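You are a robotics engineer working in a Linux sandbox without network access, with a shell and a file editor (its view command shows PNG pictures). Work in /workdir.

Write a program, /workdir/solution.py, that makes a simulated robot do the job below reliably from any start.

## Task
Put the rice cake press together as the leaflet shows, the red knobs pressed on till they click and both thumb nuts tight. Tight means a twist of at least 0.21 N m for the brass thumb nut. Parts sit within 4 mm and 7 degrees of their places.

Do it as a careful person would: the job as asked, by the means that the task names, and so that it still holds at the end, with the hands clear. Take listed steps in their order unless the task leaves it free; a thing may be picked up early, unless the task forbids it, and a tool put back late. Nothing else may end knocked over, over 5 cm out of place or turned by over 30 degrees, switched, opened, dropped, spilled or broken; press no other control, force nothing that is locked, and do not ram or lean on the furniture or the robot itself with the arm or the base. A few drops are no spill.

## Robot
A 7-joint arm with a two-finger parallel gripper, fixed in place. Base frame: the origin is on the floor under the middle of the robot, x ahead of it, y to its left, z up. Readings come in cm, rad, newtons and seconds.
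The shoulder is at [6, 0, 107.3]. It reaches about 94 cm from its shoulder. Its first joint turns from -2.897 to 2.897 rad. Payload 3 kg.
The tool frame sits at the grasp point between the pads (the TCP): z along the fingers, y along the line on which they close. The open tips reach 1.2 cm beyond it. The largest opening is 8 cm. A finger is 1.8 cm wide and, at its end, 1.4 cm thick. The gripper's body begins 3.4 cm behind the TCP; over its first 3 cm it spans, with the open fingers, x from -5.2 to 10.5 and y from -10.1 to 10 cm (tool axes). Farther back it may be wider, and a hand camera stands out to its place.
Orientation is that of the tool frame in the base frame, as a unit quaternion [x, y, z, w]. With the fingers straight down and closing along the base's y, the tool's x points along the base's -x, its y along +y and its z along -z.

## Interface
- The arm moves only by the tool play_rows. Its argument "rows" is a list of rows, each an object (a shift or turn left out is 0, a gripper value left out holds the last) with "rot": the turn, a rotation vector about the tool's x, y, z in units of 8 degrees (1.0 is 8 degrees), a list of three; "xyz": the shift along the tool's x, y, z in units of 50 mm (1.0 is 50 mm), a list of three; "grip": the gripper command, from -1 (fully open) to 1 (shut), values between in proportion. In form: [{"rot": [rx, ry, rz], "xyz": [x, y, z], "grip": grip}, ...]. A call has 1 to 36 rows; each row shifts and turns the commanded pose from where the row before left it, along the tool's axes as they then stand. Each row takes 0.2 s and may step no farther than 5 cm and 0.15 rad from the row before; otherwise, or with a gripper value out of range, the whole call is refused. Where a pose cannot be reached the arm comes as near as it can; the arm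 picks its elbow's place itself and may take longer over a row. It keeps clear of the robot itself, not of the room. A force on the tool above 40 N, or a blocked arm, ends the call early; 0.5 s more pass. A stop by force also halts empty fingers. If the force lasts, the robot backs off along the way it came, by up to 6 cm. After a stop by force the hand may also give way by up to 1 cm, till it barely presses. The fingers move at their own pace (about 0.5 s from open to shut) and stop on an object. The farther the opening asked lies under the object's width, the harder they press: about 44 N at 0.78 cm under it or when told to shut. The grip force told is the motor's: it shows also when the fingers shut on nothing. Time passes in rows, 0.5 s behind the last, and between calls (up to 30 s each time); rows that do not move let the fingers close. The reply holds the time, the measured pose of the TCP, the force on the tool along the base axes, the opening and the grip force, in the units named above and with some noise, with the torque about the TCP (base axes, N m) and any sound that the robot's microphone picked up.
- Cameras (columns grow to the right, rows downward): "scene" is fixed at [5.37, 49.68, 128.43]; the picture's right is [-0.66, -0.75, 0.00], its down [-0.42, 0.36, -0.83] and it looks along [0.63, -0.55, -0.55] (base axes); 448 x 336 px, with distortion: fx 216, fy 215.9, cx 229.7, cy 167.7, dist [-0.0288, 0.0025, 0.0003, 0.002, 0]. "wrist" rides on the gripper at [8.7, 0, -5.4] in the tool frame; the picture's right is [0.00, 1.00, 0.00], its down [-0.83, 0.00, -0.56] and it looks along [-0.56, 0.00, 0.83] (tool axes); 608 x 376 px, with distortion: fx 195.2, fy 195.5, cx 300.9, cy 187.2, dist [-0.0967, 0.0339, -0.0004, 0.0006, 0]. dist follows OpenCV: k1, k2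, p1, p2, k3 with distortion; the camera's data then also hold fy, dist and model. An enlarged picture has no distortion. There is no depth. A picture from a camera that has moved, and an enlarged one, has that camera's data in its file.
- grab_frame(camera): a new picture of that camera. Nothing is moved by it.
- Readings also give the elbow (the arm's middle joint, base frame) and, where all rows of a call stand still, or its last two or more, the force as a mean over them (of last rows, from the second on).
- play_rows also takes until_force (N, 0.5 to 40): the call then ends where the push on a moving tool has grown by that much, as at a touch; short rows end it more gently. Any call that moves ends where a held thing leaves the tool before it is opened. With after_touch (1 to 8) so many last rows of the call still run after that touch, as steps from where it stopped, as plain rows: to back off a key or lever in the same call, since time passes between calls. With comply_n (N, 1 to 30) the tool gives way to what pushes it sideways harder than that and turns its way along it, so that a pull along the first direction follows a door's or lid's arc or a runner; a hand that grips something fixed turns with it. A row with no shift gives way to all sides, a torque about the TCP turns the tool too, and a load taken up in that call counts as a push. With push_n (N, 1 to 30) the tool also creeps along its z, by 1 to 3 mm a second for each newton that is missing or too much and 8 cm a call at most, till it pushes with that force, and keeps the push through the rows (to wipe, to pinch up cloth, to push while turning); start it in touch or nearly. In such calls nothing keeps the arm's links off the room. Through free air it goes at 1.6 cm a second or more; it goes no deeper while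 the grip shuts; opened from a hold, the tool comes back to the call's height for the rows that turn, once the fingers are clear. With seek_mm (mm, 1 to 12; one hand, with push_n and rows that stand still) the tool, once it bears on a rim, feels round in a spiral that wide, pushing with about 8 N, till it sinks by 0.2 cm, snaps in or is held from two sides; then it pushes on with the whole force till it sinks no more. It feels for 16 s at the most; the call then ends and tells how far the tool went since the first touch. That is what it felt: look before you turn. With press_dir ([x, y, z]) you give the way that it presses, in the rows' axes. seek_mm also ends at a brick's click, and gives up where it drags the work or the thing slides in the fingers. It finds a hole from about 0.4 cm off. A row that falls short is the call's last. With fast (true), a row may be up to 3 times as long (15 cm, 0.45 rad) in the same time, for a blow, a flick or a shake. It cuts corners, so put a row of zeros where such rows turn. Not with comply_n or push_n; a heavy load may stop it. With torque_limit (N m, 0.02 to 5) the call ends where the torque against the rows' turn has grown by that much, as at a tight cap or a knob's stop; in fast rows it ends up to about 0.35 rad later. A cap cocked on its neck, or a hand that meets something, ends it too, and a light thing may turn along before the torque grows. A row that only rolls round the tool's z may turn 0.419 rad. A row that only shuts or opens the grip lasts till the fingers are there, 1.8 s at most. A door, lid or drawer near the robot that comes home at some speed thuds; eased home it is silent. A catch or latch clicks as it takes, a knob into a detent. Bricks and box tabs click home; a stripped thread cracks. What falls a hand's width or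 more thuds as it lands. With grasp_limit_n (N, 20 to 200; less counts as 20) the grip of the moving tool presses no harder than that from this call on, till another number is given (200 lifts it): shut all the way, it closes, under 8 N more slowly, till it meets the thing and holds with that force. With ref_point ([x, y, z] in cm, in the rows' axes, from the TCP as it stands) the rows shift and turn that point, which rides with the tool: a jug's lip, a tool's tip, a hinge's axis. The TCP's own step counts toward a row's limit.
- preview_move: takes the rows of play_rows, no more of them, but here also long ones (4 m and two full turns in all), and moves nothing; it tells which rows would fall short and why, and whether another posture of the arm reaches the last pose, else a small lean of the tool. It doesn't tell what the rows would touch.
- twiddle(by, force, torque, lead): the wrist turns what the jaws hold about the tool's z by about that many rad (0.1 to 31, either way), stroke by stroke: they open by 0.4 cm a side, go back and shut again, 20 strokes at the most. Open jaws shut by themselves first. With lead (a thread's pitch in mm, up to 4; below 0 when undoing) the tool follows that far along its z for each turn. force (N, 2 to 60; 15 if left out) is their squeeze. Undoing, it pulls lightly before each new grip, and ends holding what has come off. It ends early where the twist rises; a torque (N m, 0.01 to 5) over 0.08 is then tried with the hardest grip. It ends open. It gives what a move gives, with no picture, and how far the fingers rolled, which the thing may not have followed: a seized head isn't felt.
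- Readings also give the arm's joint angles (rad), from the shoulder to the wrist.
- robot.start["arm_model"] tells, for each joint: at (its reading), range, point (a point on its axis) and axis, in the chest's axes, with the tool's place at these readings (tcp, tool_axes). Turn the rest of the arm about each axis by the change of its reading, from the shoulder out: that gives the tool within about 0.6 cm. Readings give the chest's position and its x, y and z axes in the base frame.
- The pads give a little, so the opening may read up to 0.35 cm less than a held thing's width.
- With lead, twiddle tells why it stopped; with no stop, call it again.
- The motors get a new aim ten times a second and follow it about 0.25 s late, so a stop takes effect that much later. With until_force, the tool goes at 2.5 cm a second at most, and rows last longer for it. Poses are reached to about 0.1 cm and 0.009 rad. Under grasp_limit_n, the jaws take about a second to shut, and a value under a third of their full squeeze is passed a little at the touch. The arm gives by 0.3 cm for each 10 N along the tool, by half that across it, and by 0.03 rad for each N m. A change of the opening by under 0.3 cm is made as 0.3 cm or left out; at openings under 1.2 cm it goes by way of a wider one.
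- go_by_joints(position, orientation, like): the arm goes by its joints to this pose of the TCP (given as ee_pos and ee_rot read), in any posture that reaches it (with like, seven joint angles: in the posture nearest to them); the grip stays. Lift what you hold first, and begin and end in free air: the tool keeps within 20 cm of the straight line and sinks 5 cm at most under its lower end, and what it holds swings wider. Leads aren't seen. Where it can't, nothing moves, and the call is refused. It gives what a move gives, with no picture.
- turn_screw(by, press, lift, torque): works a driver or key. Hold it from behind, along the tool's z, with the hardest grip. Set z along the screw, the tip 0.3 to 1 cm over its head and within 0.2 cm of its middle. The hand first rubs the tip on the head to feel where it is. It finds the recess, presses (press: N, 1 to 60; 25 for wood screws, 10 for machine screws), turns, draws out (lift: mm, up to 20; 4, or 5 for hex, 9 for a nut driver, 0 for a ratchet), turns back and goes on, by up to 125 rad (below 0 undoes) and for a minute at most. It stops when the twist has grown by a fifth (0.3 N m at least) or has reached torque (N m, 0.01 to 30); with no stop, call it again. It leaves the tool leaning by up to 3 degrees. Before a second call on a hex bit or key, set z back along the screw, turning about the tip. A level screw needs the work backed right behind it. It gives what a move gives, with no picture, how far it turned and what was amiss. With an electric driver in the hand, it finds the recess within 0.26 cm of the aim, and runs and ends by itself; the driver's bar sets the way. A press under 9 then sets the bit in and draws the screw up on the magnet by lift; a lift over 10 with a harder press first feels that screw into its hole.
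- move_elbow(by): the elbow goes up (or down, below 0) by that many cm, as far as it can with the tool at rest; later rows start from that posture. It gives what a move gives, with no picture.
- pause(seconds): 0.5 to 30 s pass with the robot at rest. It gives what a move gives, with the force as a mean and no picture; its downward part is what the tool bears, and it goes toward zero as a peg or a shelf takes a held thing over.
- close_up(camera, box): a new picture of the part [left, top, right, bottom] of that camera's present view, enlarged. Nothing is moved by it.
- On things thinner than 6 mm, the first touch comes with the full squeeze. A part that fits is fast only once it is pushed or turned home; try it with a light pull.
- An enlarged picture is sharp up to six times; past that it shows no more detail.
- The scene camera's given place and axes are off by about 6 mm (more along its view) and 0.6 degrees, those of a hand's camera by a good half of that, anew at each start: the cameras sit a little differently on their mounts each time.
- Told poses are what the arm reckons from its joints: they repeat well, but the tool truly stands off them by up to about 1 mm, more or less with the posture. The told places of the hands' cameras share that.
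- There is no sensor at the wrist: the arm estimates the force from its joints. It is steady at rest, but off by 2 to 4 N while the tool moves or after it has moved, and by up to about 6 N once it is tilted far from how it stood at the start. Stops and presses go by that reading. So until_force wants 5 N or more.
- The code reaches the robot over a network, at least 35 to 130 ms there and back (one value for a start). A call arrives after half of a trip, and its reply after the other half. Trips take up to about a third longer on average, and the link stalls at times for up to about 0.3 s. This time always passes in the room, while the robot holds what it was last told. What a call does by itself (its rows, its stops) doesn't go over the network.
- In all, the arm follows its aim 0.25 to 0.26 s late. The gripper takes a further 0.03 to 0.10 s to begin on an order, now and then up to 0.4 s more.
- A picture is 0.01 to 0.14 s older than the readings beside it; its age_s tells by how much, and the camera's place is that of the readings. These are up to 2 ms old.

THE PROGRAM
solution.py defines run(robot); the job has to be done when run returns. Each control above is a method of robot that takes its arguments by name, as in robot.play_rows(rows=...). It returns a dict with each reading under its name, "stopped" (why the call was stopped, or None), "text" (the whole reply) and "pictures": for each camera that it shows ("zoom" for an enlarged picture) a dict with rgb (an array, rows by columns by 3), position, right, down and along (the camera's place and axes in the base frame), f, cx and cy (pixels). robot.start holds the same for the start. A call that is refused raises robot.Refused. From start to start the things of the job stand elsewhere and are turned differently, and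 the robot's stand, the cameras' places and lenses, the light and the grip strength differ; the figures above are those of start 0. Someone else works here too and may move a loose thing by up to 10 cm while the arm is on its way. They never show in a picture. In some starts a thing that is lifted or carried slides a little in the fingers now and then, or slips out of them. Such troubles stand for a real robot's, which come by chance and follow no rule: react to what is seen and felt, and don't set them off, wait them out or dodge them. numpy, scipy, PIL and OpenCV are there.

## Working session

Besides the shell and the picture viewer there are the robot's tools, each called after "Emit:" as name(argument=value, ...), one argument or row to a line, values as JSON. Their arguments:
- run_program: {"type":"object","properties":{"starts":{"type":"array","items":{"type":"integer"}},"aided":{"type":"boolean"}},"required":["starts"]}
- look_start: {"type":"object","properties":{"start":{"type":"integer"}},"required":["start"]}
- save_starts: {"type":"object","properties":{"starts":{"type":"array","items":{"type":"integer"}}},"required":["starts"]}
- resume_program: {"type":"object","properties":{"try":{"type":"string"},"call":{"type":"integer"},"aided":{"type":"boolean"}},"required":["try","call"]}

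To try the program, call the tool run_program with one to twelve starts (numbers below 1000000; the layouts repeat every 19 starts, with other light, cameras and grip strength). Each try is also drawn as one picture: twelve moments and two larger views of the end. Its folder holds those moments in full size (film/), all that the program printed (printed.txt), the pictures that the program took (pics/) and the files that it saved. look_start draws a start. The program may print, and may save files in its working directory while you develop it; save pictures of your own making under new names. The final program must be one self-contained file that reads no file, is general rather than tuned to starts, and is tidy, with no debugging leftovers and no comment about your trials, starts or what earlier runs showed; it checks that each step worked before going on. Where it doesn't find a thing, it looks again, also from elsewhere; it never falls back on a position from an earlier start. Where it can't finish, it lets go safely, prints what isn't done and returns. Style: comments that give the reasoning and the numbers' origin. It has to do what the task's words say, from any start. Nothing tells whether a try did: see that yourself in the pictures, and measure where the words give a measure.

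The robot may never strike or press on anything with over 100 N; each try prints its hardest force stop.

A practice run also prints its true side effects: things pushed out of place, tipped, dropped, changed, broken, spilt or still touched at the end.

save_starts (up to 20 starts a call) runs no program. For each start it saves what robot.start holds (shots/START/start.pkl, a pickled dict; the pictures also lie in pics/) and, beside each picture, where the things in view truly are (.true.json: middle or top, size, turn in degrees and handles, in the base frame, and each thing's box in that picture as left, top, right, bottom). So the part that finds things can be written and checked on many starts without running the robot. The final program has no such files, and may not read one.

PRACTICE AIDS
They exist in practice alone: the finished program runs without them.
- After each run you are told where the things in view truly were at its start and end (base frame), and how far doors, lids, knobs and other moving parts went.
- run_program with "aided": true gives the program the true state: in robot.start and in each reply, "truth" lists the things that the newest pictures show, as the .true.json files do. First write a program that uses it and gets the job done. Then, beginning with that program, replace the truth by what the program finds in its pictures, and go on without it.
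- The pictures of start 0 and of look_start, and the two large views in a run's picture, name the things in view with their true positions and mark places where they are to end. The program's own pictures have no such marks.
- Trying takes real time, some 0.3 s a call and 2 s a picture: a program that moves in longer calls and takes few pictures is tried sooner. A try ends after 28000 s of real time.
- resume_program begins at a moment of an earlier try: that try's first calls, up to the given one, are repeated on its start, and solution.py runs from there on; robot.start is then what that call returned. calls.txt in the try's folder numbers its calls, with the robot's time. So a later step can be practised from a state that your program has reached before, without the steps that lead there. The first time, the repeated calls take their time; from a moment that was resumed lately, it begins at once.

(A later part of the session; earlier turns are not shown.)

```bash
cd /workdir; cat src/10_head.py src/20_view.py
```

```text
"""Puts the rice cake press together as its leaflet shows.

Lengths are in cm, angles in degrees unless said otherwise, places in the base frame. The parts'
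sizes were measured in enlarged pictures; where the parts lie is always found by looking.
"""
import copy
import functools
import itertools

import cv2
import numpy as np
from scipy import ndimage
from scipy.optimize import least_squares
from scipy.spatial import cKDTree
from scipy.spatial.transform import Rotation

X, Y, UP = np.eye(3)
TABLE = 73.0                                # height of the work table's top
SHOULDER = np.array([6.0, 0.0, 107.3])

# A part's own frame has its origin in the middle of its underside, z up and x along a bar.
POST_X = (-15.2, 15.2)
POSTS = np.outer(POST_X, X)
CUP_X = (-10.2, -3.4, 3.4, 10.2)
# flat parts: length, width, thickness, holes as (place along the bar, radius)
SLABS = {
    "base": (35.0, 8.5, 1.3, []),
    "plate": (33.6, 6.0, 1.0, [(x, 0.465) for x in POST_X] + [(x, 2.447) for x in CUP_X]),
    "press bar": (33.6, 3.2, 1.2, [(x, 0.88) for x in POST_X] + [(x, 0.49) for x in CUP_X]),
    "top bar": (33.6, 2.4, 1.2, [(x, 0.475) for x in POST_X]),
    "holder": (10.0, 4.0, 1.2, []),
}
# round parts: their steps from the foot up, as (radius, height of the step's top)
TURNED = {
    "ring": [(2.39, 2.4)],
    "tamper": [(2.12, 1.6), (0.9, 5.0), (0.4, 7.4)],
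    "tube": [(0.8, 10.5)],
    "knob": [(1.09, 1.9)],
    "nut": [(0.8, 0.6), (1.43, 1.6)],
    "post": [(0.4, 16.2)],                  # measured from the base's underside
    "peg": [(0.4, 4.0)],                    # a tube stands on each of the holder's two, 6 cm apart
}
# the same in section: (radius, height) of the corners, anticlockwise round the material
SECTIONS = {
    "ring": [(2.19, 0.0), (2.39, 0.0), (2.39, 2.4), (2.19, 2.4)],
    "tamper": [(0.0, 0.0), (1.92, 0.0), (2.12, 0.2), (2.12, 1.6), (0.9, 1.6), (0.9, 5.0), (0.4, 5.0), (0.4, 7.15),
               (0.2, 7.4), (0.0, 7.4)],
    "tube": [(0.46, 0.0), (0.8, 0.0), (0.8, 10.5), (0.46, 10.5)],
    "knob": [(0.4, 0.0), (1.09, 0.0), (1.09, 1.55), (0.99, 1.8), (0.74, 1.9), (0.0, 1.9), (0.0, 1.2), (0.4, 1.2)],
    "nut": [(0.4, 0.0), (0.8, 0.0), (0.8, 0.6), (1.43, 0.6), (1.43, 1.6), (0.4, 1.6)],
}
REVERSIBLE = ("ring", "tube", *SLABS)       # these are the same either way up
# where each part is taken: the height of the fingertips over its foot
TIPS = {"plate": 0.25, "press bar": 0.25, "top bar": 0.25, "knob": 0.3, "nut": 0.45,
        "ring": 1.2,                        # the tips stay over the plate, which is 1 cm thick
        "tamper": 3.35,                     # by the shaft, with the pin's tip clear of the palm
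        "tube": 8.0}                        # near its top, since the post will stand out of it
# The leaflet's steps: the part, its places along the base, and the heights of its foot over the
# table at which it meets what it goes onto and at which it is home. At 14 cm a post's thread ends
# in the shoulder of its shank.
STEPS = {
    "plate": ((0.0,), (16.2, 14.0), 1.3),
    "ring": (CUP_X, (2.3,), 1.3),
    "tamper": (CUP_X, (3.7,), 1.3),
    "tube": (POST_X, (16.2, 14.0), 2.3),
    "press bar": ((0.0,), (16.2, 12.8, 8.7), 6.3),
    "knob": (CUP_X, (8.7,), 7.5),
    "top bar": ((0.0,), (16.2, 14.0), 12.8),
    "nut": (POST_X, (16.2,), 14.0),
}


def heading(yaw):
    return np.array([np.cos(np.radians(yaw)), np.sin(np.radians(yaw)), 0.0])


def bearing(vector):
    return float(np.degrees(np.arctan2(vector[1], vector[0])))


def azimuth(p):
    return bearing(p - SHOULDER)


def about_z(yaw):
    return Rotation.from_rotvec(np.multiply.outer(np.radians(yaw), UP))


def wrap(angle, low=-180.0, period=360.0):
    return (angle - low) % period + low


def at_height(p, z):
    return np.array([p[0], p[1], z], float)


def flat_distance(a, b):
    return float(np.hypot(a[0] - b[0], a[1] - b[1]))


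def height_of(kind):
    return SLABS[kind][2] if kind in SLABS else TURNED[kind][-1][1]


def width_of(kind, tips=None):
    """How wide a part is for fingers that reach down to `tips` over its foot."""
    if kind in SLABS:
        return SLABS[kind][1]
    return 2 * max(radius for radius, top in TURNED[kind] if top > (TIPS[kind] if tips is None else tips))


def hand_down(yaw, tilt=0.0):
    """Fingers down. The camera looks toward `yaw`; `tilt` swings the fingertips that way."""
    return about_z(yaw) * Rotation.from_rotvec(np.multiply.outer(np.radians(180.0 - tilt), [0.0, 1.0, 0.0]))


class Pose:
    """A place and a turn."""

    def __init__(self, place=(0.0, 0.0, 0.0), turn=Rotation.identity()):
        self.place = np.array(place, float)
        self.turn = turn

    def __mul__(self, other):
        return Pose(self.apply(other.place), self.turn * other.turn)

    def apply(self, points):
        return np.asarray(points) @ self.turn.as_matrix().T + self.place

    def inv(self):
        return Pose(-self.turn.inv().apply(self.place), self.turn.inv())

    def shifted(self, by):
        return Pose(self.place + by, self.turn)

    def nudged(self, twist):
        """Shifted and turned in its own axes by six numbers (cm and rad)."""
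        return self * Pose(twist[:3], Rotation.from_rotvec(twist[3:]))

    def axis(self, index):
        return self.turn.as_matrix()[:, index]

    @property
    def yaw(self):
        """Read off the y axis, which stays level when the hand tilts."""
        return wrap(bearing(self.axis(1)) - 90.0)

    @property
    def tilt(self):
        return float(np.degrees(np.arcsin(self.axis(2) @ heading(self.yaw))))


def standing(place, yaw=0.0):
    return Pose(place, about_z(yaw))


def leaning(angle):
    return Pose(turn=Rotation.from_rotvec(angle * Y, degrees=True))


def middle_of(kind, pose):
    return pose.apply(height_of(kind) / 2 * UP)


def turned_over(kind, pose):
    return pose * leaning(180.0).shifted(height_of(kind) * UP)


def spun(pose, y):
    """The pose, turned about its own z until its y lies as nearly as it can along `y`."""
    return pose * standing(np.zeros(3), bearing(pose.turn.inv().apply(y)) - 90.0)


# ---------------------------------------------------------------- pictures

# Colour mixes that are zero on the table's wood in light or shade, once a picture is divided by
# the wood's colour. Being linear, they keep an edge where it is under blur.
WHITE = np.array([-1.0, 0.0, 1.0], np.float32)
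GREEN = np.array([-1.0, 1.0, 0.0], np.float32)
RED = -GREEN
YELLOW = np.array([0.5, 0.5, -1.0], np.float32)
BRIGHT = np.array([1.0, 1.0, 1.0], np.float32) / 3
ANY = np.zeros(3, np.float32)               # stands for a change of any colour, either way
COLOURS = {"base": "pale", "plate": "green", "ring": "pale", "tamper": "pale", "tube": "pale", "press bar": "yellow",
           "knob": "red", "top bar": "brown", "nut": "yellow", "holder": "brown"}
PALM_EDGE = (2.6, 0.0, -3.2)                # in the tool frame, with 2 mm to spare


def sample(image, pixels):
    pixels = np.clip(pixels, -9, 9999).astype(np.float32)
    return cv2.remap(image, pixels[..., 0], pixels[..., 1], cv2.INTER_LINEAR, borderMode=cv2.BORDER_REPLICATE)


def told_pose(picture):
    axes = np.stack([picture[name] for name in ("right", "down", "along")], 1)
    return Pose(picture["position"], Rotation.from_matrix(axes))


def wood_colour(rgb):
    """The table's colour in a picture: the commonest brown."""
    px = cv2.blur(np.asarray(rgb, np.float32), (3, 3))[::3, ::3].reshape(-1, 3) + 1.0
    hue = np.log(px[:, :2] / px[:, 1:])
    brown = (hue[:, 0] > 0.12) & (hue[:, 0] < 0.6) & (hue[:, 1] > 0.22) & (hue[:, 1] < 0.85) & (px[:, 1] > 40)
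    if brown.sum() < 200:
        return np.array([160.0, 120.0, 76.0], np.float32)
    px, hue = px[brown], hue[brown]
    middle = np.median(hue, axis=0)
    for _ in range(4):
        near = np.linalg.norm(hue - middle, axis=1) < 0.06
        if near.any():
            middle = hue[near].mean(axis=0)
    return np.median(px[near] if near.any() else px, axis=0).astype(np.float32)


def exposure(image):
    """How bright the table comes out in this picture, since the camera sets its own exposure."""
    px = image[::4, ::4].reshape(-1, 3)
    bright = px @ BRIGHT
    table = np.ptp(px, axis=1) < 0.12 * bright
    return float(np.clip(np.percentile(bright[table], 60), 0.6, 1.4)) if table.mean() > 0.1 else 1.0


class Picture:
    """An `image` that is scaled by the table's colour."""

    @property
    def bright(self):
        return self.image @ BRIGHT

    def hue(self, mix):
        """How much of a colour each place has, whatever its light."""
        return (self.image @ mix) / (self.bright + 0.1)

    def neutral(self):
        """White plastic, paper and bare steel."""
        return (self.hue(WHITE) > 0.24) & (np.abs(self.hue(GREEN) - 0.15) < 0.2)

    def brassy(self):
        """Yellow paint and brass, which glints greenish pale."""
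        green = self.hue(GREEN)
        return (self.hue(YELLOW) + 1.5 * green > 0.25) & (green < 0.35) & (self.hue(WHITE) < 0.15)

    def coloured(self, colour):
        """Where the picture has one of the parts' `COLOURS`."""
        if colour == "brown":               # a little redder than the table, so it is given by degrees
            return np.clip(self.hue(RED) / 0.12, 0, 1) * ~self.coloured("red")
        if colour in ("red", "green"):
            return self.hue(RED) > 0.6 if colour == "red" else self.hue(GREEN) > 0.45
        return self.brassy() if colour == "yellow" else self.neutral()


class View(Picture):
    """A picture with the pose of its camera (right, down, along)."""

    def __init__(self, picture, camera, wood, tool=None):
        self.image = np.asarray(picture["rgb"], np.float32) / wood
        self.image /= exposure(self.image)
        self.camera = camera
        self.tool = tool                    # where the hand stood, if the camera rides on it
        self.focal = np.array([picture["f"], picture.get("fy", picture["f"])], float)
        self.centre = np.array([picture["cx"], picture["cy"]], float)
        self.dist = picture.get("dist")

    @property
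    def place(self):
        return self.camera.place

    def slopes(self, points):
        d = (points - self.place) @ self.camera.turn.as_matrix()
        return d[..., :2] / np.maximum(d[..., 2:], 1e-3)

    def project(self, points):
        s = self.slopes(points)
        if self.dist is not None:
            s = np.clip(s, -5.0, 5.0)
            k1, k2, p1, p2, _ = self.dist
            x, y = s[..., 0], s[..., 1]
            r2 = x * x + y * y
            k = 1 + k1 * r2 + k2 * r2 * r2
            s = np.stack([x * k + 2 * p1 * x * y + p2 * (r2 + 2 * x * x),
                          y * k + 2 * p2 * x * y + p1 * (r2 + 2 * y * y)], -1)
        return self.centre + self.focal * s

    def grain(self, points):
        """The size of a pixel at these points."""
        return ((points - self.place) @ self.camera.axis(2)) / self.focal[0]

    def holds(self, points, margin=2.0):
        """Which points lie within the picture's frame, and short of the palm, which fills its lower end."""
        uv, slopes = self.project(points), self.slopes(points)
        size = np.array(self.image.shape[1::-1])
        palm = np.inf if self.tool is None else self.slopes(self.tool.apply(PALM_EDGE))[1]
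        return ((uv > margin) & (uv < size - 1 - margin) & (np.abs(slopes) < 2.0)).all(-1) & (slopes[..., 1] < palm)

    def shows(self, points):
        """Which points lie in the picture and above the part of it that the fingers take up."""
        seen = self.holds(points)
        return seen if self.tool is None else seen & (self.slopes(points)[..., 1] < 0.24)

    def colours(self, points):
        """The picture's colours at a two-dimensional array of points."""
        return sample(self.image, self.project(points))


class Plan(Picture):
    """A level plane as seen from straight above, each place from the view most nearly over it."""

    def __init__(self, views, middle, z, half, step):
        self.step = step
        self.corner = at_height(middle, z) - [half, half, 0.0]
        ticks = np.arange(0.0, 2 * half + step / 2, step, dtype=np.float32)
        self.points = self.corner + np.stack([*np.meshgrid(ticks, ticks), np.zeros((len(ticks),) * 2)], -1)
        self.image = np.ones(self.points.shape, np.float32)
        self.slant = np.full(self.points.shape[:2], np.inf)
        for view in views:
            slant = np.linalg.norm(self.points[..., :2] - view.place[:2], axis=-1) / (view.place[2] - z)
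            better = view.shows(self.points) & (slant < self.slant)
            self.image[better] = view.colours(self.points)[better]
            self.slant[better] = slant[better]
        self.seen = np.isfinite(self.slant)

    def point(self, col, row):
        return self.corner + [col * self.step, row * self.step, 0.0]

    def sample(self, field, points):
        cells = (np.asarray(points)[..., :2] - self.corner[:2]) / self.step
        return ndimage.map_coordinates(field.astype(np.float32), [cells[..., 1], cells[..., 0]], order=1)

    def kernel(self, inner, outer):
        n = int(outer / self.step) + 1
        r = np.hypot(*np.mgrid[-n:n + 1, -n:n + 1]) * self.step
        return ((r >= inner) & (r <= outer)).astype(np.uint8)

    def around(self, field, inner, outer):
        """The mean of a field over a ring about each place."""
        kernel = self.kernel(inner, outer).astype(np.float32)
        return cv2.filter2D(field.astype(np.float32), -1, kernel / kernel.sum())

    def opened(self, mask, radius):
        return cv2.morphologyEx(mask.astype(np.uint8), cv2.MORPH_OPEN, self.kernel(0, radius))

    def closed(self, mask, radius):
        return cv2.morphologyEx(mask.astype(np.uint8), cv2.MORPH_CLOSE, self.kernel(0, radius))

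    def peaks(self, score, least, apart):
        """Places and scores of the local maxima; a flat top counts by its middle."""
        score = np.where(self.seen, score, 0).astype(np.float32)
        size = 2 * int(apart / self.step) + 1
        top = (score > least) & (score > cv2.dilate(score, np.ones((size, size), np.uint8)) - 0.02)
        count, labels, _, middles = cv2.connectedComponentsWithStats(top.astype(np.uint8))
        found = sorted(((float(score[labels == i].max()), *middles[i]) for i in range(1, count)), reverse=True)
        kept = []
        for value, col, row in found:
            if all(flat_distance(self.point(col, row), p) > apart for p, _ in kept):
                kept.append((self.point(col, row), value))
        return kept

    def patches(self, mask):
        """Middle, yaw, length, width and area of each patch of a mask."""
        for outline in cv2.findContours(mask.astype(np.uint8), cv2.RETR_EXTERNAL, cv2.CHAIN_APPROX_SIMPLE)[0]:
            (col, row), (a, b), yaw = cv2.minAreaRect(outline)
            yield (self.point(col, row), yaw if a > b else yaw + 90, (max(a, b) + 1) * self.step,
                   (min(a, b) + 1) * self.step, cv2.contourArea(outline) * self.step ** 2)

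    def wood(self):
        return self.seen & (np.abs(self.hue(WHITE)) < 0.22) & (np.abs(self.hue(GREEN)) < 0.22)
```

```bash
cd /workdir; cat src/40_fit.py src/45_find.py
```

```text
# ---------------------------------------------------------------- measuring things by their edges

# An edge is a row of points, each with the edge's direction, the direction across it and the
# colour mix that falls off that way: an array of shape (points, 4, 3) in the part's own frame.

def rim(radius, z, mix=ANY, x=0.0, hole=False):
    angles = np.linspace(0, 2 * np.pi, int(np.clip(30 * radius, 24, 60)), endpoint=False)
    out = np.stack([np.cos(angles), np.sin(angles), 0 * angles], 1)
    return np.stack([radius * out + [x, 0, z], np.cross(UP, out), -out if hole else out, 0 * out + mix], 1)


def straight(start, end, out, mix=ANY, spacing=0.25):
    start, end = np.array(start, float), np.array(end, float)
    length = np.linalg.norm(end - start)
    points = np.linspace(start, end, max(3, int(length / spacing)))
    return np.stack(np.broadcast_arrays(points, (end - start) / length, np.array(out, float), mix), 1)


def flanks(radius, low, high, eye, mix=ANY):
    """The two outlines of an upright cylinder as seen from `eye`."""
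    away = np.hypot(eye[0], eye[1])
    if away < radius + 2.0:
        return np.zeros((0, 4, 3))
    spacing = 0.08 * np.linalg.norm(eye - high * UP) / away     # even in the picture, however steep the view
    outs = [heading(bearing(eye) + side * np.degrees(np.arccos(radius / away))) for side in (-1, 1)]
    return np.vstack([straight(radius * o + low * UP, radius * o + high * UP, o, mix, spacing) for o in outs])


def facing(edges, eye):
    """How far the wall under each point of a top edge is turned to the eye, as a slope."""
    sight = eye - edges[:, 0]
    return (sight * edges[:, 2]).sum(1) / np.abs(sight[:, 2])


def slab_edges(kind, eye):
    length, width, top, holes = SLABS[kind]
    mix = {"plate": GREEN, "press bar": YELLOW}.get(kind, ANY)
    x, y = length / 2, width / 2
    edges = np.vstack([straight([0.2 - x, s * y, top], [x - 0.2, s * y, top], [0, s, 0], mix, 0.6) for s in (-1, 1)]
                      + [straight([s * x, 0.2 - y, top], [s * x, y - 0.2, top], [s, 0, 0], mix) for s in (-1, 1)])
    # Where a wall shows, its foot makes a second edge close by; so only edges over a hidden wall
    # count. Small holes are dark all over and count whole.
    edges = [edges[facing(edges, eye) < 0.01]]
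    for at, radius in holes:
        hole = rim(radius, top, BRIGHT if radius < 1 else mix, at, hole=True)
        edges.append(hole if radius < 1 else hole[facing(hole, eye) < 0.01])
    return np.vstack(edges)


def edges_of(kind, eye):
    """The edges of a part that show from `eye`, which is given in the part's frame."""
    if kind.startswith("fallen "):
        kind = kind[len("fallen "):]
        return box_outline(kind, eye) if kind in SLABS else turned_outline(kind, eye)
    if kind in SLABS:
        return slab_edges(kind, eye)
    if kind == "cup":                       # one of the plate's large holes, from the plate's underside
        return rim(2.447, 1.0, GREEN, hole=True)
    if kind == "pin":                       # all that shows of a tamper under the press bar
        return np.vstack([rim(0.2, 7.4), rim(0.4, 7.15)])
    if kind == "ring":
        return np.vstack([rim(2.39, 2.4), rim(2.19, 2.4)])
    if kind == "tamper":
        return np.vstack([rim(2.12, 1.6), rim(0.9, 5.0), rim(0.2, 7.4), flanks(2.12, 0.2, 1.5, eye),
                          flanks(0.4, 5.6, 7.0, eye)])
    if kind == "stem":                      # all that shows clearly of a tamper in its ring
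        return np.vstack([rim(0.9, 5.0), rim(0.2, 7.4), flanks(0.9, 3.6, 4.9, eye), flanks(0.4, 5.6, 7.0, eye)])
    if kind == "tube":
        return np.vstack([rim(0.8, 10.41), rim(0.46, 10.41), flanks(0.8, 0.2, 10.2, eye)])
    if kind == "knob":
        # Its top is rounded by 0.35 cm; the outline lies where the line of sight grazes that.
        crown, foot = rim(0.74, 1.55, RED), rim(1.07, 0.03, RED)
        crown = crown[facing(crown, eye) < 0.02]
        crown[:, 2] -= facing(crown, eye)[:, None] * UP
        crown[:, 2] /= np.linalg.norm(crown[:, 2], axis=1, keepdims=True)
        crown[:, 0] += 0.35 * crown[:, 2]
        return np.vstack([crown, crown, foot[facing(foot, eye) > 0.02], flanks(1.09, 0.1, 1.4, eye, RED)])
    if kind == "nut":
        return np.vstack([rim(1.4, 1.6), rim(0.4, 1.6, BRIGHT, hole=True)])
    if kind == "wheel":                     # a nut on its post, which fills the hole
        foot = rim(1.45, 0.62, YELLOW)
        return np.vstack([rim(1.42, 1.6), foot[facing(foot, eye) > 0.02], flanks(1.47, 0.7, 1.5, eye, YELLOW)])
    return np.vstack([rim(0.3, 16.2), rim(0.4, 16.1)])      # a post's flat tip and its chamfer


class Trace:
    """The edges of a part at a supposed pose, laid over one picture."""

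    def __init__(self, view, kind, pose):
        edges = edges_of(kind, pose.inv().apply(view.place))
        edges = edges[view.holds(pose.apply(edges[:, 0]))]
        self.view, self.points, self.mix = view, edges[:, 0], edges[:, 3]
        self.pixels, along, out = (view.project(pose.apply(self.points + 0.01 * d))
                                   for d in (0, edges[:, 1], edges[:, 2]))
        across = (along - self.pixels)[:, ::-1] * [1, -1]
        across *= np.where((across * (out - self.pixels)).sum(1) < 0, -1, 1)[:, None]
        self.across = across / (np.linalg.norm(across, axis=1)[:, None] + 1e-9)
        self.grain = view.grain(pose.apply(self.points))
        self.found = np.zeros(len(edges), bool)

    def fall(self, change):
        """How well a change of colour (points, samples, 3) suits each point."""
        signed = np.einsum("psc,pc->ps", change, self.mix)
        return np.where(self.mix.any(1)[:, None], signed, np.linalg.norm(change, axis=2) * 0.6)

    def score(self, pose, shifts, step):
        """For each shift of the part, how much of an edge lies under the points."""
        blur = max(0.8, 0.6 * step / np.median(self.grain))
        image = cv2.GaussianBlur(self.view.image, (0, 0), blur)
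        pixels = self.view.project(pose.apply(self.points)[:, None] + shifts)
        side = 1.2 * blur * self.across[:, None]
        fall = self.fall(sample(image, pixels - side) - sample(image, pixels + side))
        return (fall / (np.abs(fall) + 0.2)).sum(0)

    def snap(self, reach):
        """Moves each point to the best edge within `reach` of it, the nearer the better."""
        span = np.maximum(reach / self.grain, 2.5)
        ticks = np.linspace(-1.5, 1.5, 61)
        offsets = span[:, None] * ticks
        profile = sample(self.view.image, self.pixels[:, None] + offsets[..., None] * self.across[:, None])
        sigma = max(0.9 / np.median(span), 0.08) / 0.05
        fall = self.fall(-2.5 * sigma * ndimage.gaussian_filter1d(profile, sigma, axis=1, order=1))
        peak = (fall >= np.roll(fall, 1, 1)) & (fall > np.roll(fall, -1, 1)) & (np.abs(ticks) <= 1)
        best = (np.sqrt(np.maximum(fall, 0)) * peak * np.exp(-ticks ** 2)).argmax(1).clip(1, 59)
        rows = np.arange(len(best))
        a, b, c = (fall[rows, best + k] for k in (-1, 0, 1))
        between = np.clip((c - a) / (2 * (2 * b - a - c) + 1e-9), -1, 1)
        self.pixels = self.pixels + (span * (ticks[best] + 0.05 * between))[:, None] * self.across
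        self.found = peak[rows, best] & (b > 0.05)      # the table's grain stays under 0.05
        return self

    def misses(self, pose):
        """How far each edge that was found lies from the part's own."""
        miss = ((self.view.project(pose.apply(self.points)) - self.pixels) * self.across).sum(1)
        return (miss * self.grain)[self.found]

    def support(self, pose):
        """The share of the part's edges that the picture bears out."""
        near = np.abs(self.misses(pose)) < np.maximum(0.025, self.grain[self.found])
        return near.sum() / max(len(self.points), 20)


def shifts_in(first, second, half, step):
    ticks = np.arange(-half, half + step / 2, step)
    return (ticks[:, None, None] * first + ticks[None, :, None] * second).reshape(-1, 3)


def fit(views, kind, pose, free, shifts=None, step=0.05, reaches=(0.1, 0.06, 0.04)):
    """Fits a part's edges to pictures; returns its pose and how well they bear it out.

    `free` numbers the shifts and turns (in the part's axes) that may change. `shifts`, spaced by
    `step`, are tried first, since the edges are followed only as far as the first of `reaches`.
    """
    traces = [trace for trace in (Trace(view, kind, pose) for view in views) if len(trace.points) > 10]
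    if not traces:
        return pose, 0.0
    if shifts is not None:
        score = sum(trace.score(pose, shifts, step) for trace in traces)
        # Along a plain edge any shift scores alike; the smallest is taken.
        pose = pose.shifted(shifts[(score * (1 - 0.1 * np.linalg.norm(shifts, axis=1))).argmax()])
    basis = np.eye(6)[list(free)]
    for reach in reaches:
        traces = [trace.snap(reach) for trace in (Trace(view, kind, pose) for view in views) if len(trace.points) > 10]
        if sum(trace.found.sum() for trace in traces) < 12:
            return pose, 0.0

        def misses(x):
            # The last terms hold still whatever the edges leave open.
            moved = pose.nudged(x @ basis)
            return np.concatenate([trace.misses(moved) for trace in traces] + [0.05 * x])

        pose = pose.nudged(least_squares(misses, np.zeros(len(basis)), loss="cauchy", f_scale=reach / 4,
                                         x_scale="jac", max_nfev=8).x @ basis)
    return pose, float(np.mean([trace.support(pose) for trace in traces]))


def fit_upright(view, kind, pose, low, high):
    """Fits a part that may have slid along its upright by `low` to `high`; a bar may also lean along its length."""
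    shifts = np.outer(np.arange(low, high, 0.05), pose.axis(2))
    if kind not in SLABS:
        return fit([view], kind, pose, (1, 2), shifts)
    leans = np.array([0.0, -3.0, 3.0, -7.0, 7.0])
    fits = [fit([view], kind, pose * leaning(lean), (1, 2, 4), shifts) for lean in leans]
    return fits[int(np.argmax([support for _, support in fits] - 0.03 * np.abs(leans) ** 0.5))]


def calibrate(views, mount, plate):
    """Finds how the camera sits on the hand from pictures of the resting plate taken all round it.

    Returns the mount, the plate's pose and the support of the worst picture.
    """
    basis = np.eye(6)[[0, 1, 5]]

    def placed(x):
        for view in views:
            view.camera = view.tool * mount.nudged(x[:6])
        return plate.nudged(x[6:] @ basis)

    for reach in (1.4, 0.7, 0.3, 0.15, 0.08):
        placed(np.zeros(9))
        traces = [Trace(view, "plate", plate).snap(reach) for view in views]

        def misses(x):
            moved = placed(x)
            return np.concatenate([trace.misses(moved) for trace in traces] + [0.01 * x])

        x = least_squares(misses, np.zeros(9), loss="cauchy", f_scale=reach / 4, x_scale="jac", max_nfev=15).x
        plate, mount = placed(x), mount.nudged(x[:6])
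    return mount, plate, min(trace.support(plate) for trace in traces)


# ---------------------------------------------------------------- finding things

def slab_guesses(plan, kind):
    """Poses at which a flat part may lie in a plan taken at about the height of its top."""
    length, width = SLABS[kind][:2]
    if kind == "top bar":
        return top_bar_guesses(plan)
    if kind == "plate":
        mask = plan.closed(plan.coloured("green"), 0.6)
    elif kind == "press bar":
        mask = plan.opened(plan.closed(plan.brassy(), 0.3), 0.6)
    else:
        mask = plan.opened(plan.neutral(), 2.5)
    return [standing(at_height(middle, TABLE), yaw) for middle, yaw, a, b, area in plan.patches(mask)
            if abs(a - length) < 5 and abs(b - width) < 0.4 * width and area > 0.6 * length * width]


def top_bar_guesses(plan):
    """Its wood is much like the table's, so it is known by two dark holes with a redder strip between."""
    bright = plan.around(plan.bright, 0, 0.25)
    dark = 1 - bright / (cv2.erode(bright, plan.kernel(0.7, 0.9)) + 0.02)
    red = np.clip(plan.hue(RED), -0.2, 0.3)
    guesses = []
    for (a, _), (b, _) in itertools.combinations(plan.peaks(dark * (plan.around(plan.wood(), 0.7, 0.9) > 0.5), 0.5, 1.0), 2):
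        if abs(flat_distance(a, b) - 2 * POST_X[1]) < 0.7:
            left, strip, right = (plan.sample(red, np.linspace(a, b, 30) + y * heading(bearing(b - a) + 90)) for y in (-2.2, 0, 2.2))
            contrast = np.percentile(strip - np.minimum(left, right), 20)
            if contrast > 0.025:
                guesses.append(standing(at_height((a + b) / 2, TABLE), bearing(b - a)))
    return guesses


def best_fit(views, kind, guesses, least):
    """The pose of a flat part, from the guess that its edges bear out best, or None."""
    fits = [fit([view for view in views if view.holds(guess.place)], kind, guess, (0, 1, 5),
                shifts_in(guess.axis(0), guess.axis(1), 1.5, 0.25), 0.25, (0.5, 0.25, 0.12)) for guess in guesses]
    pose, support = max(fits, key=lambda found: found[1], default=(None, 0.0))
    log("slab", kind, [round(f[1], 2) for f in fits])  #dbg
    return pose if support > least else None


def find_table(plan):
    """The outline of the wooden top, which the things on it may cut into several patches."""
    outlines = cv2.findContours(plan.opened(plan.wood(), 2.0), cv2.RETR_EXTERNAL, cv2.CHAIN_APPROX_SIMPLE)[0]
    large = [outline for outline in outlines if cv2.contourArea(outline) * plan.step ** 2 > 150]
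    return (plan.corner[:2] + cv2.convexHull(np.vstack(large))[:, 0] * plan.step).astype(np.float32)


def depth_in(outline, place):
    return cv2.pointPolygonTest(outline, (float(place[0]), float(place[1])), True)


def find_leaflet(plan, base, table):
    """The foot of the white sheet that stands on the table, as a pose with y toward its back, and its width."""
    on_base = (np.abs(base.inv().apply(plan.points)[..., :2]) < np.array(SLABS["base"][:2]) / 2 + 0.7).all(-1)
    on_table = cv2.fillConvexPoly(np.zeros(on_base.shape, np.uint8), ((table - plan.corner[:2]) / plan.step).astype(np.int32), 1)
    printed = plan.seen & ~plan.wood() & ~on_base & (on_table > 0) & (plan.around(plan.neutral(), 0, 4.0) > 0.2)
    paper = plan.opened(ndimage.binary_fill_holes(printed), 2.6)
    outline = max(cv2.findContours(paper, cv2.RETR_EXTERNAL, cv2.CHAIN_APPROX_NONE)[0], key=cv2.contourArea, default=None)
    if outline is None or cv2.contourArea(outline) * plan.step ** 2 < 100:
        return None
    points = np.array([plan.point(*cell) for cell in outline[:, 0]])
    # The foot is the straight stretch of the outline that lies foremost.
    backs = [heading(base.yaw + 90 + turn) for turn in np.arange(-50, 50, 0.5)]
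    back = max(backs, key=lambda back: (points @ back < (points @ back).min() + 0.5).sum())
    foot = points[points @ back < (points @ back).min() + 0.7]
    along = foot @ np.cross(back, UP)
    # Rounding the mask took 1 cm off each end; what is short of the sheet's 41 cm may lie on either side.
    width = np.ptp(along) + 2.0
    middle = (foot[along.argmin()] + foot[along.argmax()]) / 2
    middle += back * (np.median(foot @ back) - middle @ back)
    return standing(at_height(middle, TABLE), bearing(back) - 90), max(width, 82.0 - width)


def find_clutter(plan):
    """Points on the outline of large red things, such as the tape dispenser, which is under 8 cm high."""
    outlines = cv2.findContours(plan.opened(plan.hue(RED) > 0.35, 0.8), cv2.RETR_EXTERNAL, cv2.CHAIN_APPROX_NONE)[0]
    return np.array([at_height(plan.point(*cell), TABLE + z) for outline in outlines for cell in outline[::8, 0]
                     for z in (2.0, 5.0, 8.0) if cv2.contourArea(outline) * plan.step ** 2 > 25]).reshape(-1, 3)


def ring_score(plan):
    # The wall mirrors the table; only the rim shows, as a thin pale circle round a dark floor.
    white = plan.image @ WHITE
    rim = cv2.morphologyEx(white, cv2.MORPH_TOPHAT, plan.kernel(0, 0.35))
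    circle = plan.around(np.clip(rim / 0.12, 0, 1), 2.3 - 0.1, 2.3 + 0.1)
    return circle * (plan.around(white, 0, 1.7) < 0.2)


def tamper_score(plan):
    white = plan.neutral() & (plan.bright > 0.8)
    inside, outside = plan.around(white, 0.6, 2.0), plan.around(white, 2.5, 3.1)
    return (inside - outside) * (plan.around(plan.bright, 0.6, 2.0) > 1.15 * plan.around(plan.bright, 2.5, 3.1))


def tube_score(plan):
    # The mouth is a pale ring round a dark bore.
    pale = np.clip(plan.image @ WHITE / 0.25, 0, 1) * (plan.hue(GREEN) < 0.45)
    bore = plan.around(plan.bright, 0, 0.3) / (plan.around(plan.bright, 0.55, 0.75) + 0.02)
    steel = plan.around(plan.brassy(), 0.55, 1.0) < 0.4
    return (plan.around(pale, 0.55, 0.75) - 0.7 * plan.around(pale, 1.1, 1.5)) * (bore < 0.5) * steel


def knob_score(plan):
    red = plan.coloured("red")
    return plan.around(red, 0, 1.1) - 2 * plan.around(red, 1.9, 2.5) - plan.around(plan.neutral(), 1.9, 2.5) / 2


def nut_score(plan):
    brass = plan.brassy()
    return plan.around(brass, 0.6, 1.4) - 2 * plan.around(brass, 2.0, 2.5)


# round parts: how many there are, their score, and the height of what it looks for
ROUND = {"ring": (4, ring_score, 2.4), "tamper": (4, tamper_score, 1.3), "tube": (2, tube_score, 10.5),
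         "knob": (4, knob_score, 1.0), "nut": (2, nut_score, 1.2)}


def find_round(view, kind, foot, middle, half, possible):
    """The upright round parts of a kind that a view shows at `possible` places, as (place, score)."""
    _, score, height = ROUND[kind]
    above = view.place[2] - foot - height
    step = float(np.clip(above / view.focal[0], 0.06, 0.13))
    plan = Plan([view], middle, foot + height, half, step)
    whole = plan.around(plan.seen, 0, 2.5 if kind in ("ring", "tamper") else 1.5) > 0.97
    for place, value in plan.peaks(score(plan) * whole, 0.4, 2.0):
        if possible(place):
            # Colours alone mislead: a nut that mirrors a lamp looks like a tube's mouth, but for its edges.
            place = at_height(place, foot)
            pose, support = fit([view], kind, standing(place), (0, 1), shifts_in(X, Y, 0.5, 0.1), 0.1, (0.2, 0.1))
            if support + 0.4 * value > 0.84:
                yield (place if kind in ("ring", "tube") else pose.place), support
```

```bash
cd /workdir; cat src/47_fallen.py src/50_room.py
```

```text
# ---------------------------------------------------------------- parts that have fallen

def turned_outline(kind, eye):
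    """The edges of a round part that show from any side: outlines, and sharp corners that face the eye."""
    section = np.array(SECTIONS[kind])
    runs = np.roll(section, -1, axis=0) - section
    normals = runs[:, ::-1] * [1, -1] / np.linalg.norm(runs, axis=1, keepdims=True)
    edges = []
    for (radius, z), before, after, run in zip(section, np.roll(normals, 1, axis=0), normals, runs):
        if radius > 0 and before[0] * after[1] > before[1] * after[0]:
            circle = rim(radius, z)
            sight = eye - circle[:, 0]
            sight = np.stack([(sight * circle[:, 2]).sum(1), sight[:, 2]], 1)
            first, second = sight @ before > 0, sight @ after > 0
            edges.append(circle[(first != second) | (first & (before @ after < 0.5))])
        if after[0] > 0.99:
            edges.append(flanks(radius, z + 0.1, z + run[1] - 0.1, eye))
    edges = np.vstack(edges)
    # Each line of sight is followed for 6 cm through a map of the section, with cells of 0.2 mm.
    solid = cv2.erode(cv2.fillPoly(np.zeros((600, 150), np.uint8), [(50 * section + [0, 25]).astype(np.int32)], 1), np.ones((5, 5)))
    sight = eye - edges[:, 0]
    rays = edges[:, :1] + np.arange(0.1, 6.0, 0.1)[:, None] * (sight / np.linalg.norm(sight, axis=1, keepdims=True))[:, None]
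    cells = np.stack([np.hypot(rays[..., 0], rays[..., 1]), rays[..., 2] + 0.5], -1) * 50
    return edges[~sample(solid, cells).any(1)]


def box_outline(kind, eye):
    """The edges of a flat part that show from any side."""
    *size, holes = SLABS[kind]
    half, middle, axes = np.array(size) / 2, size[2] / 2 * UP, np.eye(3)
    edges = []
    for (along, i, j), a, b in itertools.product(((0, 1, 2), (1, 2, 0), (2, 0, 1)), (-1, 1), (-1, 1)):
        if a * (eye - middle)[i] > half[i] or b * (eye - middle)[j] > half[j]:
            centre, run = middle + half * (a * axes[i] + b * axes[j]), half * axes[along]
            edges.append(straight(centre - run, centre + run, a * axes[i] + b * axes[j], spacing=0.6 if along == 0 else 0.25))
    return np.vstack(edges + [rim(radius, size[2] * (eye[2] > 0), x=x) for x, radius in holes])


def edge_ways(image):
    """The edges in a picture, as vectors at twice their angle, so that light-to-dark and dark-to-light add up."""
    image = cv2.GaussianBlur(image, (0, 0), 0.8)
    dx, dy = (np.atleast_3d(cv2.Sobel(image, cv2.CV_32F, *order, scale=1 / 8)) for order in ((1, 0), (0, 1)))
    xx, yy, xy = ((a * b).sum(2, keepdims=True) for a, b in ((dx, dx), (dy, dy), (dx, dy)))
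    return np.dstack([xx - yy, 2 * xy]) / (xx + yy + 0.06 ** 2)         # soft shadows change by less than 0.06 a pixel


def edge_field(view, kind, grain):
    """The edges on and round all that has a part's colour, blurred by 2 mm."""
    colour = cv2.GaussianBlur(view.coloured(COLOURS[kind]).astype(np.float32), (0, 0), 0.08 / grain)
    near = np.clip(4 * cv2.GaussianBlur(colour, (0, 0), 0.13 / grain), 0.2, 1.0)[..., None]
    ways = edge_ways(view.image) * near
    if kind == "nut":                       # its knurls would drown its outline
        ways = 0.2 * ways + edge_ways(colour)
    return cv2.GaussianBlur(ways, (0, 0), 0.22 / grain)


def ways_to_lie(kind, yaw):
    """Turns of a part so close together that its far end moves by about 8 mm from one to the next."""
    if kind in SLABS:
        angles = itertools.product(yaw + np.arange(-6, 7, 2), np.arange(-28, 29, 4), (-20, 0, 20, 90))
        return Rotation.from_euler("ZYX", list(angles), degrees=True)
    step = min(np.degrees(0.8 / np.linalg.norm(SHELLS[kind] - height_of(kind) / 2 * UP, axis=1).max()), 20.0)
    leans = [lean for lean in np.linspace(0, 180, 2 * int(90 / step) + 1) if lean < 91 or kind not in REVERSIBLE]
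    angles = [(around, lean) for lean in leans
              for around in np.linspace(0, 360, 1 + int(360 * np.sin(np.radians(lean)) / step), endpoint=False)]
    return Rotation.from_euler("ZY", angles, degrees=True)


def find_fallen(views, kind, floor, others):
    """The pose of a part that lies anyhow within 3 cm of the pose `floor` and up to 4 cm over it, and its support.

    A bar lies about along the floor's x. The `others` of its kind are passed over.
    """
    fields = [edge_field(view, kind, view.grain(floor.place)) for view in views]
    ticks = np.arange(-3.0, 3.1, 0.4)
    shifts = np.array(list(itertools.product(ticks, ticks, np.arange(-2.0, 2.1, 0.5))), np.float32)
    tries = []
    for turn in ways_to_lie(kind, floor.yaw):
        pose = Pose(floor.place, turn)
        pose = pose.shifted(at_height(floor.place - middle_of(kind, pose), 2.0 - turn.apply(SHELLS[kind])[:, 2].min()))
        score = np.zeros(len(shifts))
        for view, field in zip(views, fields):
            trace = Trace(view, "fallen " + kind, pose)
            some = slice(None, None, len(trace.points) // 50 + 1)
            points, pixels, (x, y) = pose.apply(trace.points[some])[:, None], trace.pixels[some], trace.across[some].T
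            if len(points) > 10:
                slopes = (view.project(points + np.eye(3)) - view.project(points - np.eye(3))).astype(np.float32) / 2
                found = sample(field, pixels[:, None].astype(np.float32) + shifts @ slopes)
                score += ((x * x - y * y) @ found[..., 0] + 2 * x * y @ found[..., 1]) / len(points)
        for other in others:
            apart = np.linalg.norm(middle_of(kind, pose) + shifts - middle_of(kind, other.pose), axis=1)
            score[apart < 0.7 * width_of(kind)] = 0
        tries.append((score.max(), pose.shifted(shifts[score.argmax()])))

    def refined(pose):
        return fit(views, "fallen " + kind, pose, range(6 if kind in SLABS else 5), reaches=(0.45, 0.3, 0.15, 0.08, 0.05))

    fits = [refined(pose) for _, pose in sorted(tries, key=lambda found: -found[0])[:12]]
    for _ in range(2):                      # a glint may have been taken for an edge; so the fit is also begun beside it
        pose, support = max(fits, key=lambda found: found[1])
        fits += [refined(pose.shifted(by)) for by in 0.5 * np.vstack([np.eye(3), -np.eye(3)])]
    pose, support = max(fits, key=lambda found: found[1])
    if kind in REVERSIBLE:
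        return pose if pose.axis(2)[2] > 0 else turned_over(kind, pose), support
    return max((pose, support), refined(turned_over(kind, pose)), key=lambda found: found[1])


def strips(plan, field, kind):
    """The places and yaws at which a bar covers more of a field than lies beside it, with their scores."""
    length, width = SLABS[kind][:2]
    ticks = np.arange(-int(length / 2 / plan.step) - 5, int(length / 2 / plan.step) + 6) * plan.step
    cells = np.stack([*np.meshgrid(ticks, ticks), np.zeros((len(ticks),) * 2)], -1)
    scores = []
    for yaw in range(0, 180, 3):
        along, across = np.abs(cells @ heading(yaw)) - length / 2, np.abs(cells @ heading(yaw + 90)) - width / 2
        on, beside = (along < 0) & (across < 0), (along < 0) & (np.abs(across - 1.0) < 0.7)
        scores.append(cv2.filter2D(field.astype(np.float32), -1, (on / on.sum() - beside / beside.sum()).astype(np.float32)))
    for place, score in plan.peaks(np.max(scores, axis=0), 0.2, 8.0):
        yield standing(at_height(place, TABLE), 3 * np.argmax([plan.sample(each, [place]) for each in scores])), score


def suspects(room, views, kind):
    """Poses on the table near which something of a part's colour lies that is none of the known things,
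    each with a score of up to 1."""
    found = []
    for view in views:
        plan = Plan([view], view.place, TABLE + 1.5, 45.0, 0.25 if kind in SLABS else 0.15)

        def cells(points):
            """Where points show in the plan."""
            sight = points - view.place
            hits = view.place + sight * (plan.corner[2] - view.place[2]) / sight[:, 2:]
            return np.rint((hits - plan.corner)[:, :2] / plan.step).astype(np.int32)

        free = cv2.fillConvexPoly(np.zeros(plan.seen.shape, np.uint8), cells(np.insert(room.table, 2, TABLE, axis=1)), 1)
        if room.leaflet is not None:
            cv2.fillConvexPoly(free, cv2.convexHull(cells(room.leaflet_edges())), 0)
        known = [thing.points() for thing in room.things if COLOURS[thing.kind] == COLOURS[kind]]
        for cell in cells(np.vstack([room.clutter, *known])):
            cv2.circle(free, cell.tolist(), 1, 0, -1)
        field = plan.coloured(COLOURS[kind]) * cv2.erode(free, plan.kernel(0, 0.9)) * plan.seen
        if kind in SLABS:
            sights = strips(plan, field, kind)
        else:
            # How far the part reaches from its middle, and the area (cm2) that it shows at least when it lies in the open
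            radius, area = {"ring": (2.7, 3.0), "tamper": (3.5, 10.0), "tube": (5.0, 10.0)}.get(kind, (1.5, 3.0))
            field = field if kind == "ring" else plan.opened(field, 0.2)
            shown = plan.around(field, 0, radius) * np.pi * radius ** 2 / area
            sights = [(standing(at_height(place, TABLE)), min(score, 1.0)) for place, score in plan.peaks(shown, 0.2, radius + 1)]
        # Of several sights of one thing, the fullest and steepest places it best.
        found += [(pose, score - flat_distance(pose.place, view.place) / 200) for pose, score in sights
                  if room.leaflet_gap(pose.place) > 0 and flat_distance(pose.place, SHOULDER) < 95]
    kept = []
    for pose, score in sorted(found, key=lambda sight: -sight[1]):
        if all(flat_distance(pose.place, other.place) > 3.5 for other, _ in kept):
            kept.append((pose, score))
    return kept


# ---------------------------------------------------------------- room for the hand

# Boxes round the hand in the tool frame, as two corners; the fingers are added by their opening.
HAND = [((-2.35, -10.1, -5.5), (2.35, 10.1, -3.4)),     # the body, which widens toward the wrist
        ((-2.8, -10.2, -7.5), (2.8, 10.2, -5.5)),
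        ((-3.2, -10.4, -12.6), (3.2, 10.4, -7.5)),
        ((-5.2, -1.8, -8.5), (0.0, 1.8, -3.4)),         # a plug's housing
        ((0.0, -2.1, -10.0), (11.0, 2.1, -3.9)),        # the camera on its stalk
        ((-2.5, -9.0, -19.0), (2.5, 9.0, -12.0))]       # the handle on the last link
LAST_LINK = (4.5, -10.2)                    # its radius, and where along the tool it begins
WRIST = (20.7, 8.8)                         # the wrist lies so far behind the TCP and beside the tool's axis
UPPER_ARM, FOREARM = 32.7, 39.3             # from the arm's model; the forearm's axis lies 12 degrees steeper
ARM_SPAN = (22.5, 71.5)                     # how near and how far from the shoulder the wrist can be
# The last joint allows -119 to 209 degrees between the hand's yaw and its azimuth; near those
# ends the elbow swings out.
TWIST = (-100.0, 190.0)
LEAFLET_LEAN, LEAFLET_TOP = 20.0, 100.0
CORNERS = np.array(list(itertools.product((0, 1), repeat=3)))


def twist(pose):
    return wrap(pose.yaw - azimuth(pose.place), -135.0)


def wrist_of(places, fingers):
    """Where the wrist is for these TCP places and directions of the fingers."""
    behind = places - WRIST[0] * fingers
    inward = SHOULDER - behind
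    inward = inward - (inward * fingers).sum(-1, keepdims=True) * fingers
    return behind + WRIST[1] * inward / np.linalg.norm(inward, axis=-1, keepdims=True)


def span(pose):
    return float(np.linalg.norm(wrist_of(pose.place, pose.axis(2)) - SHOULDER))


def wrist_angles(pose):
    """How far the hand bends down from the forearm, and how far the forearm rolls for a hand that leans
    sideways. The roll is most where the two are in line, and it adds to the twist of the last joint."""
    fingers = pose.axis(2)
    reach = wrist_of(pose.place, fingers) - SHOULDER
    length, out = np.linalg.norm(reach), heading(bearing(reach))
    dip = np.arccos(np.clip((length ** 2 + FOREARM ** 2 - UPPER_ARM ** 2) / (2 * length * FOREARM), -1, 1))
    slope = np.arcsin(reach[2] / length) - dip - np.radians(12.0)
    bend, side = fingers @ (np.sin(slope) * out - np.cos(slope) * UP), fingers @ np.cross(UP, out)
    # The elbow takes up the first 5 degrees by swinging out.
    return np.degrees([np.arcsin(bend), np.arctan2(side - np.clip(side, -0.09, 0.09), max(bend, 1e-3))])


def at_ease(pose):
    """Whether the arm holds this pose with its elbow up and no joint near its end."""
    if not ARM_SPAN[0] < span(pose) < ARM_SPAN[1]:
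        return False
    bend, roll = wrist_angles(pose)         # the wrist bends up by 33 degrees at most
    return bend > -25 and abs(roll) < 35 and all(TWIST[0] < twist(pose) + share * roll < TWIST[1] for share in (0, 1))


def at_a_stretch(pose):
    """Whether the arm holds this pose at all. When it is nearly straight, it can roll about itself
    so that the hand lies in its plane; the last joint's turn is then reckoned from that plane."""
    inward = pose.inv().apply(SHOULDER)
    return at_ease(pose) or (60.0 < span(pose) < ARM_SPAN[1] + 0.3 and -110 < wrap(bearing(inward), -135.0) < 212
                             and -125 < twist(pose) < 215)


def within_reach(pose, spare=0.0):
    """The pose, drawn toward the robot as far as the arm needs."""
    for _ in range(60):
        if span(pose) <= ARM_SPAN[1] - spare:
            break
        pose = pose.shifted(-0.5 * heading(azimuth(pose.place)))
    return pose


def finger_boxes(opening):
    """A finger is 1.4 cm thick at its end and about 2.6 cm at its root."""
    return [((-x, side * opening / 2, z0), (x, side * (opening / 2 + thick), z1))
            for side in (-1, 1) for x, thick, z0, z1 in ((0.95, 1.4, -1.0, 1.2), (1.1, 2.6, -3.4, -1.0))]


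def shell(kind):
    """Points on the outside of a part, close enough that no finger fits between them."""
    if kind in TURNED:
        lows = [0.0] + [top for _, top in TURNED[kind]]
        return np.array([radius * heading(angle) + z * UP for (radius, top), low in zip(TURNED[kind], lows)
                         for z in np.linspace(top, low, int(top - low) + 2)
                         for angle in np.linspace(0, 360, max(6, int(9 * radius)), endpoint=False)])
    length, width, top, _ = SLABS[kind]
    points = [[x, y, top] for x in np.linspace(-length / 2, length / 2, int(length) + 1)
              for y in np.linspace(-width / 2, width / 2, int(width / 1.5) + 1)]
    points += (CORNERS[::2] * [length, width, 0] - [length / 2, width / 2, 0]).tolist()
    uprights = {"base": ("post", POST_X), "holder": ("peg", (-3.0, 3.0))}.get(kind, (None, ()))
    return np.vstack([points] + [shell(uprights[0]) + [x, 0, 0] for x in uprights[1]])


SHELLS = {kind: shell(kind) for kind in [*SLABS, *TURNED]}


def corners_of(boxes):
    return np.array(boxes, float)[:, CORNERS, np.arange(3)].reshape(-1, 3)


class Thing:
    """A part, where it was last seen."""

    def __init__(self, kind, pose, score=1.0):
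        self.kind, self.pose, self.score = kind, pose, score
        self.fitted = kind == "base"        # whether it is part of the press
        self.fallen = False                 # whether it lies other than upright on the table

    def points(self):
        return self.pose.apply(SHELLS[self.kind])


class Room:
    """What stands on the table. All of it rises from the table, so a hand that is clear of it at
    some pose is also clear on the way straight down to that pose."""

    def __init__(self):
        self.things = []
        self.leaflet = None                 # the pose of its foot, and its width
        self.clutter = np.zeros((0, 3))
        self.table = None

    def loose(self, kind):
        return [thing for thing in self.things if thing.kind == kind and not thing.fitted]

    def without(self, things):
        room = copy.copy(self)
        room.things = [thing for thing in self.things if thing not in things]
        return room

    def points(self):
        return np.vstack([thing.points() for thing in self.things] + [self.clutter, self.leaflet_edges()])

    def leaflet_edges(self):
        if self.leaflet is None:
            return np.zeros((0, 3))
        (foot, width), rise = self.leaflet, LEAFLET_TOP - TABLE
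        side, top = width / 2 * X, rise * (UP + np.tan(np.radians(LEAFLET_LEAN)) * Y)
        corners = [-side, top - side, top + side, side]
        return foot.apply(np.vstack([np.linspace(a, b, 36) for a, b in zip(corners, corners[1:])]))

    def leaflet_gap(self, points):
        """The distance of points from the leaflet, taken as a wedge with its prop behind it."""
        if self.leaflet is None:
            return np.full(points.shape[:-1], np.inf)
        (foot, width), lean = self.leaflet, np.radians(LEAFLET_LEAN)
        x, y, z = np.moveaxis(foot.inv().apply(points), -1, 0)
        return np.max([z * np.sin(lean) - y * np.cos(lean), np.abs(x) - width / 2, z + TABLE - LEAFLET_TOP, y - 20.0], axis=0)

    def gaps(self, poses, boxes, arm=True):
        """For each pose of the tool, the least distance (up to 5 cm) of its boxes from the room.

        With `arm`, the arm's last links count too, and so does the table.
        """
        places = np.array([pose.place for pose in poses])
        turns = np.array([pose.turn.as_matrix() for pose in poses])
        boxes = np.sort(np.array(boxes, float), axis=1)
        corners = corners_of(boxes) @ turns.transpose(0, 2, 1) + places[:, None]
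        gap = np.minimum(self.leaflet_gap(corners).min(1), 5.0)
        points = self.points()
        if arm:
            gap = np.minimum(gap, corners[..., 2].min(1) - TABLE)
            # The wrist and the forearm, as balls of 6.5 cm on the way to the shoulder.
            wrist = wrist_of(places, turns[..., 2])
            back = (SHOULDER - wrist) / np.linalg.norm(SHOULDER - wrist, axis=1, keepdims=True)
            for ball in (places - WRIST[0] * turns[..., 2], wrist, wrist + 7 * back, wrist + 14 * back):
                if len(points):
                    gap = np.minimum(gap, cKDTree(points).query(ball)[0] - 6.5)
                gap = np.minimum(gap, self.leaflet_gap(ball) - 6.5)
        low, high = corners.min((0, 1)) - 5.0, corners.max((0, 1)) + 5.0
        points = points[((points > low) & (points < high)).all(1)]
        if not len(points):
            return gap
        local = ((points - places[:, None]) @ turns).astype(np.float32).transpose(2, 0, 1).copy()
        for first, last in boxes.astype(np.float32):
            out = [np.maximum(np.maximum(first[i] - local[i], local[i] - last[i]), 0) for i in range(3)]
            gap = np.minimum(gap, np.sqrt((out[0] ** 2 + out[1] ** 2 + out[2] ** 2).min(1)))
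        if arm:
            beside = np.maximum(np.hypot(local[0], local[1]) - LAST_LINK[0], 0)
            gap = np.minimum(gap, np.hypot(beside, np.maximum(local[2] - LAST_LINK[1], 0)).min(1))
        return gap

    def hides(self, place, eye):
        """Whether the leaflet or the press stands in the line of sight from `eye` to `place`."""
        sight = np.linspace(place, eye, 80)
        press = [thing.points() for thing in self.things if thing.fitted]
        return self.leaflet_gap(sight).min() < 0 or bool(press and cKDTree(np.vstack(press)).query(sight)[0].min() < 0.9)
```

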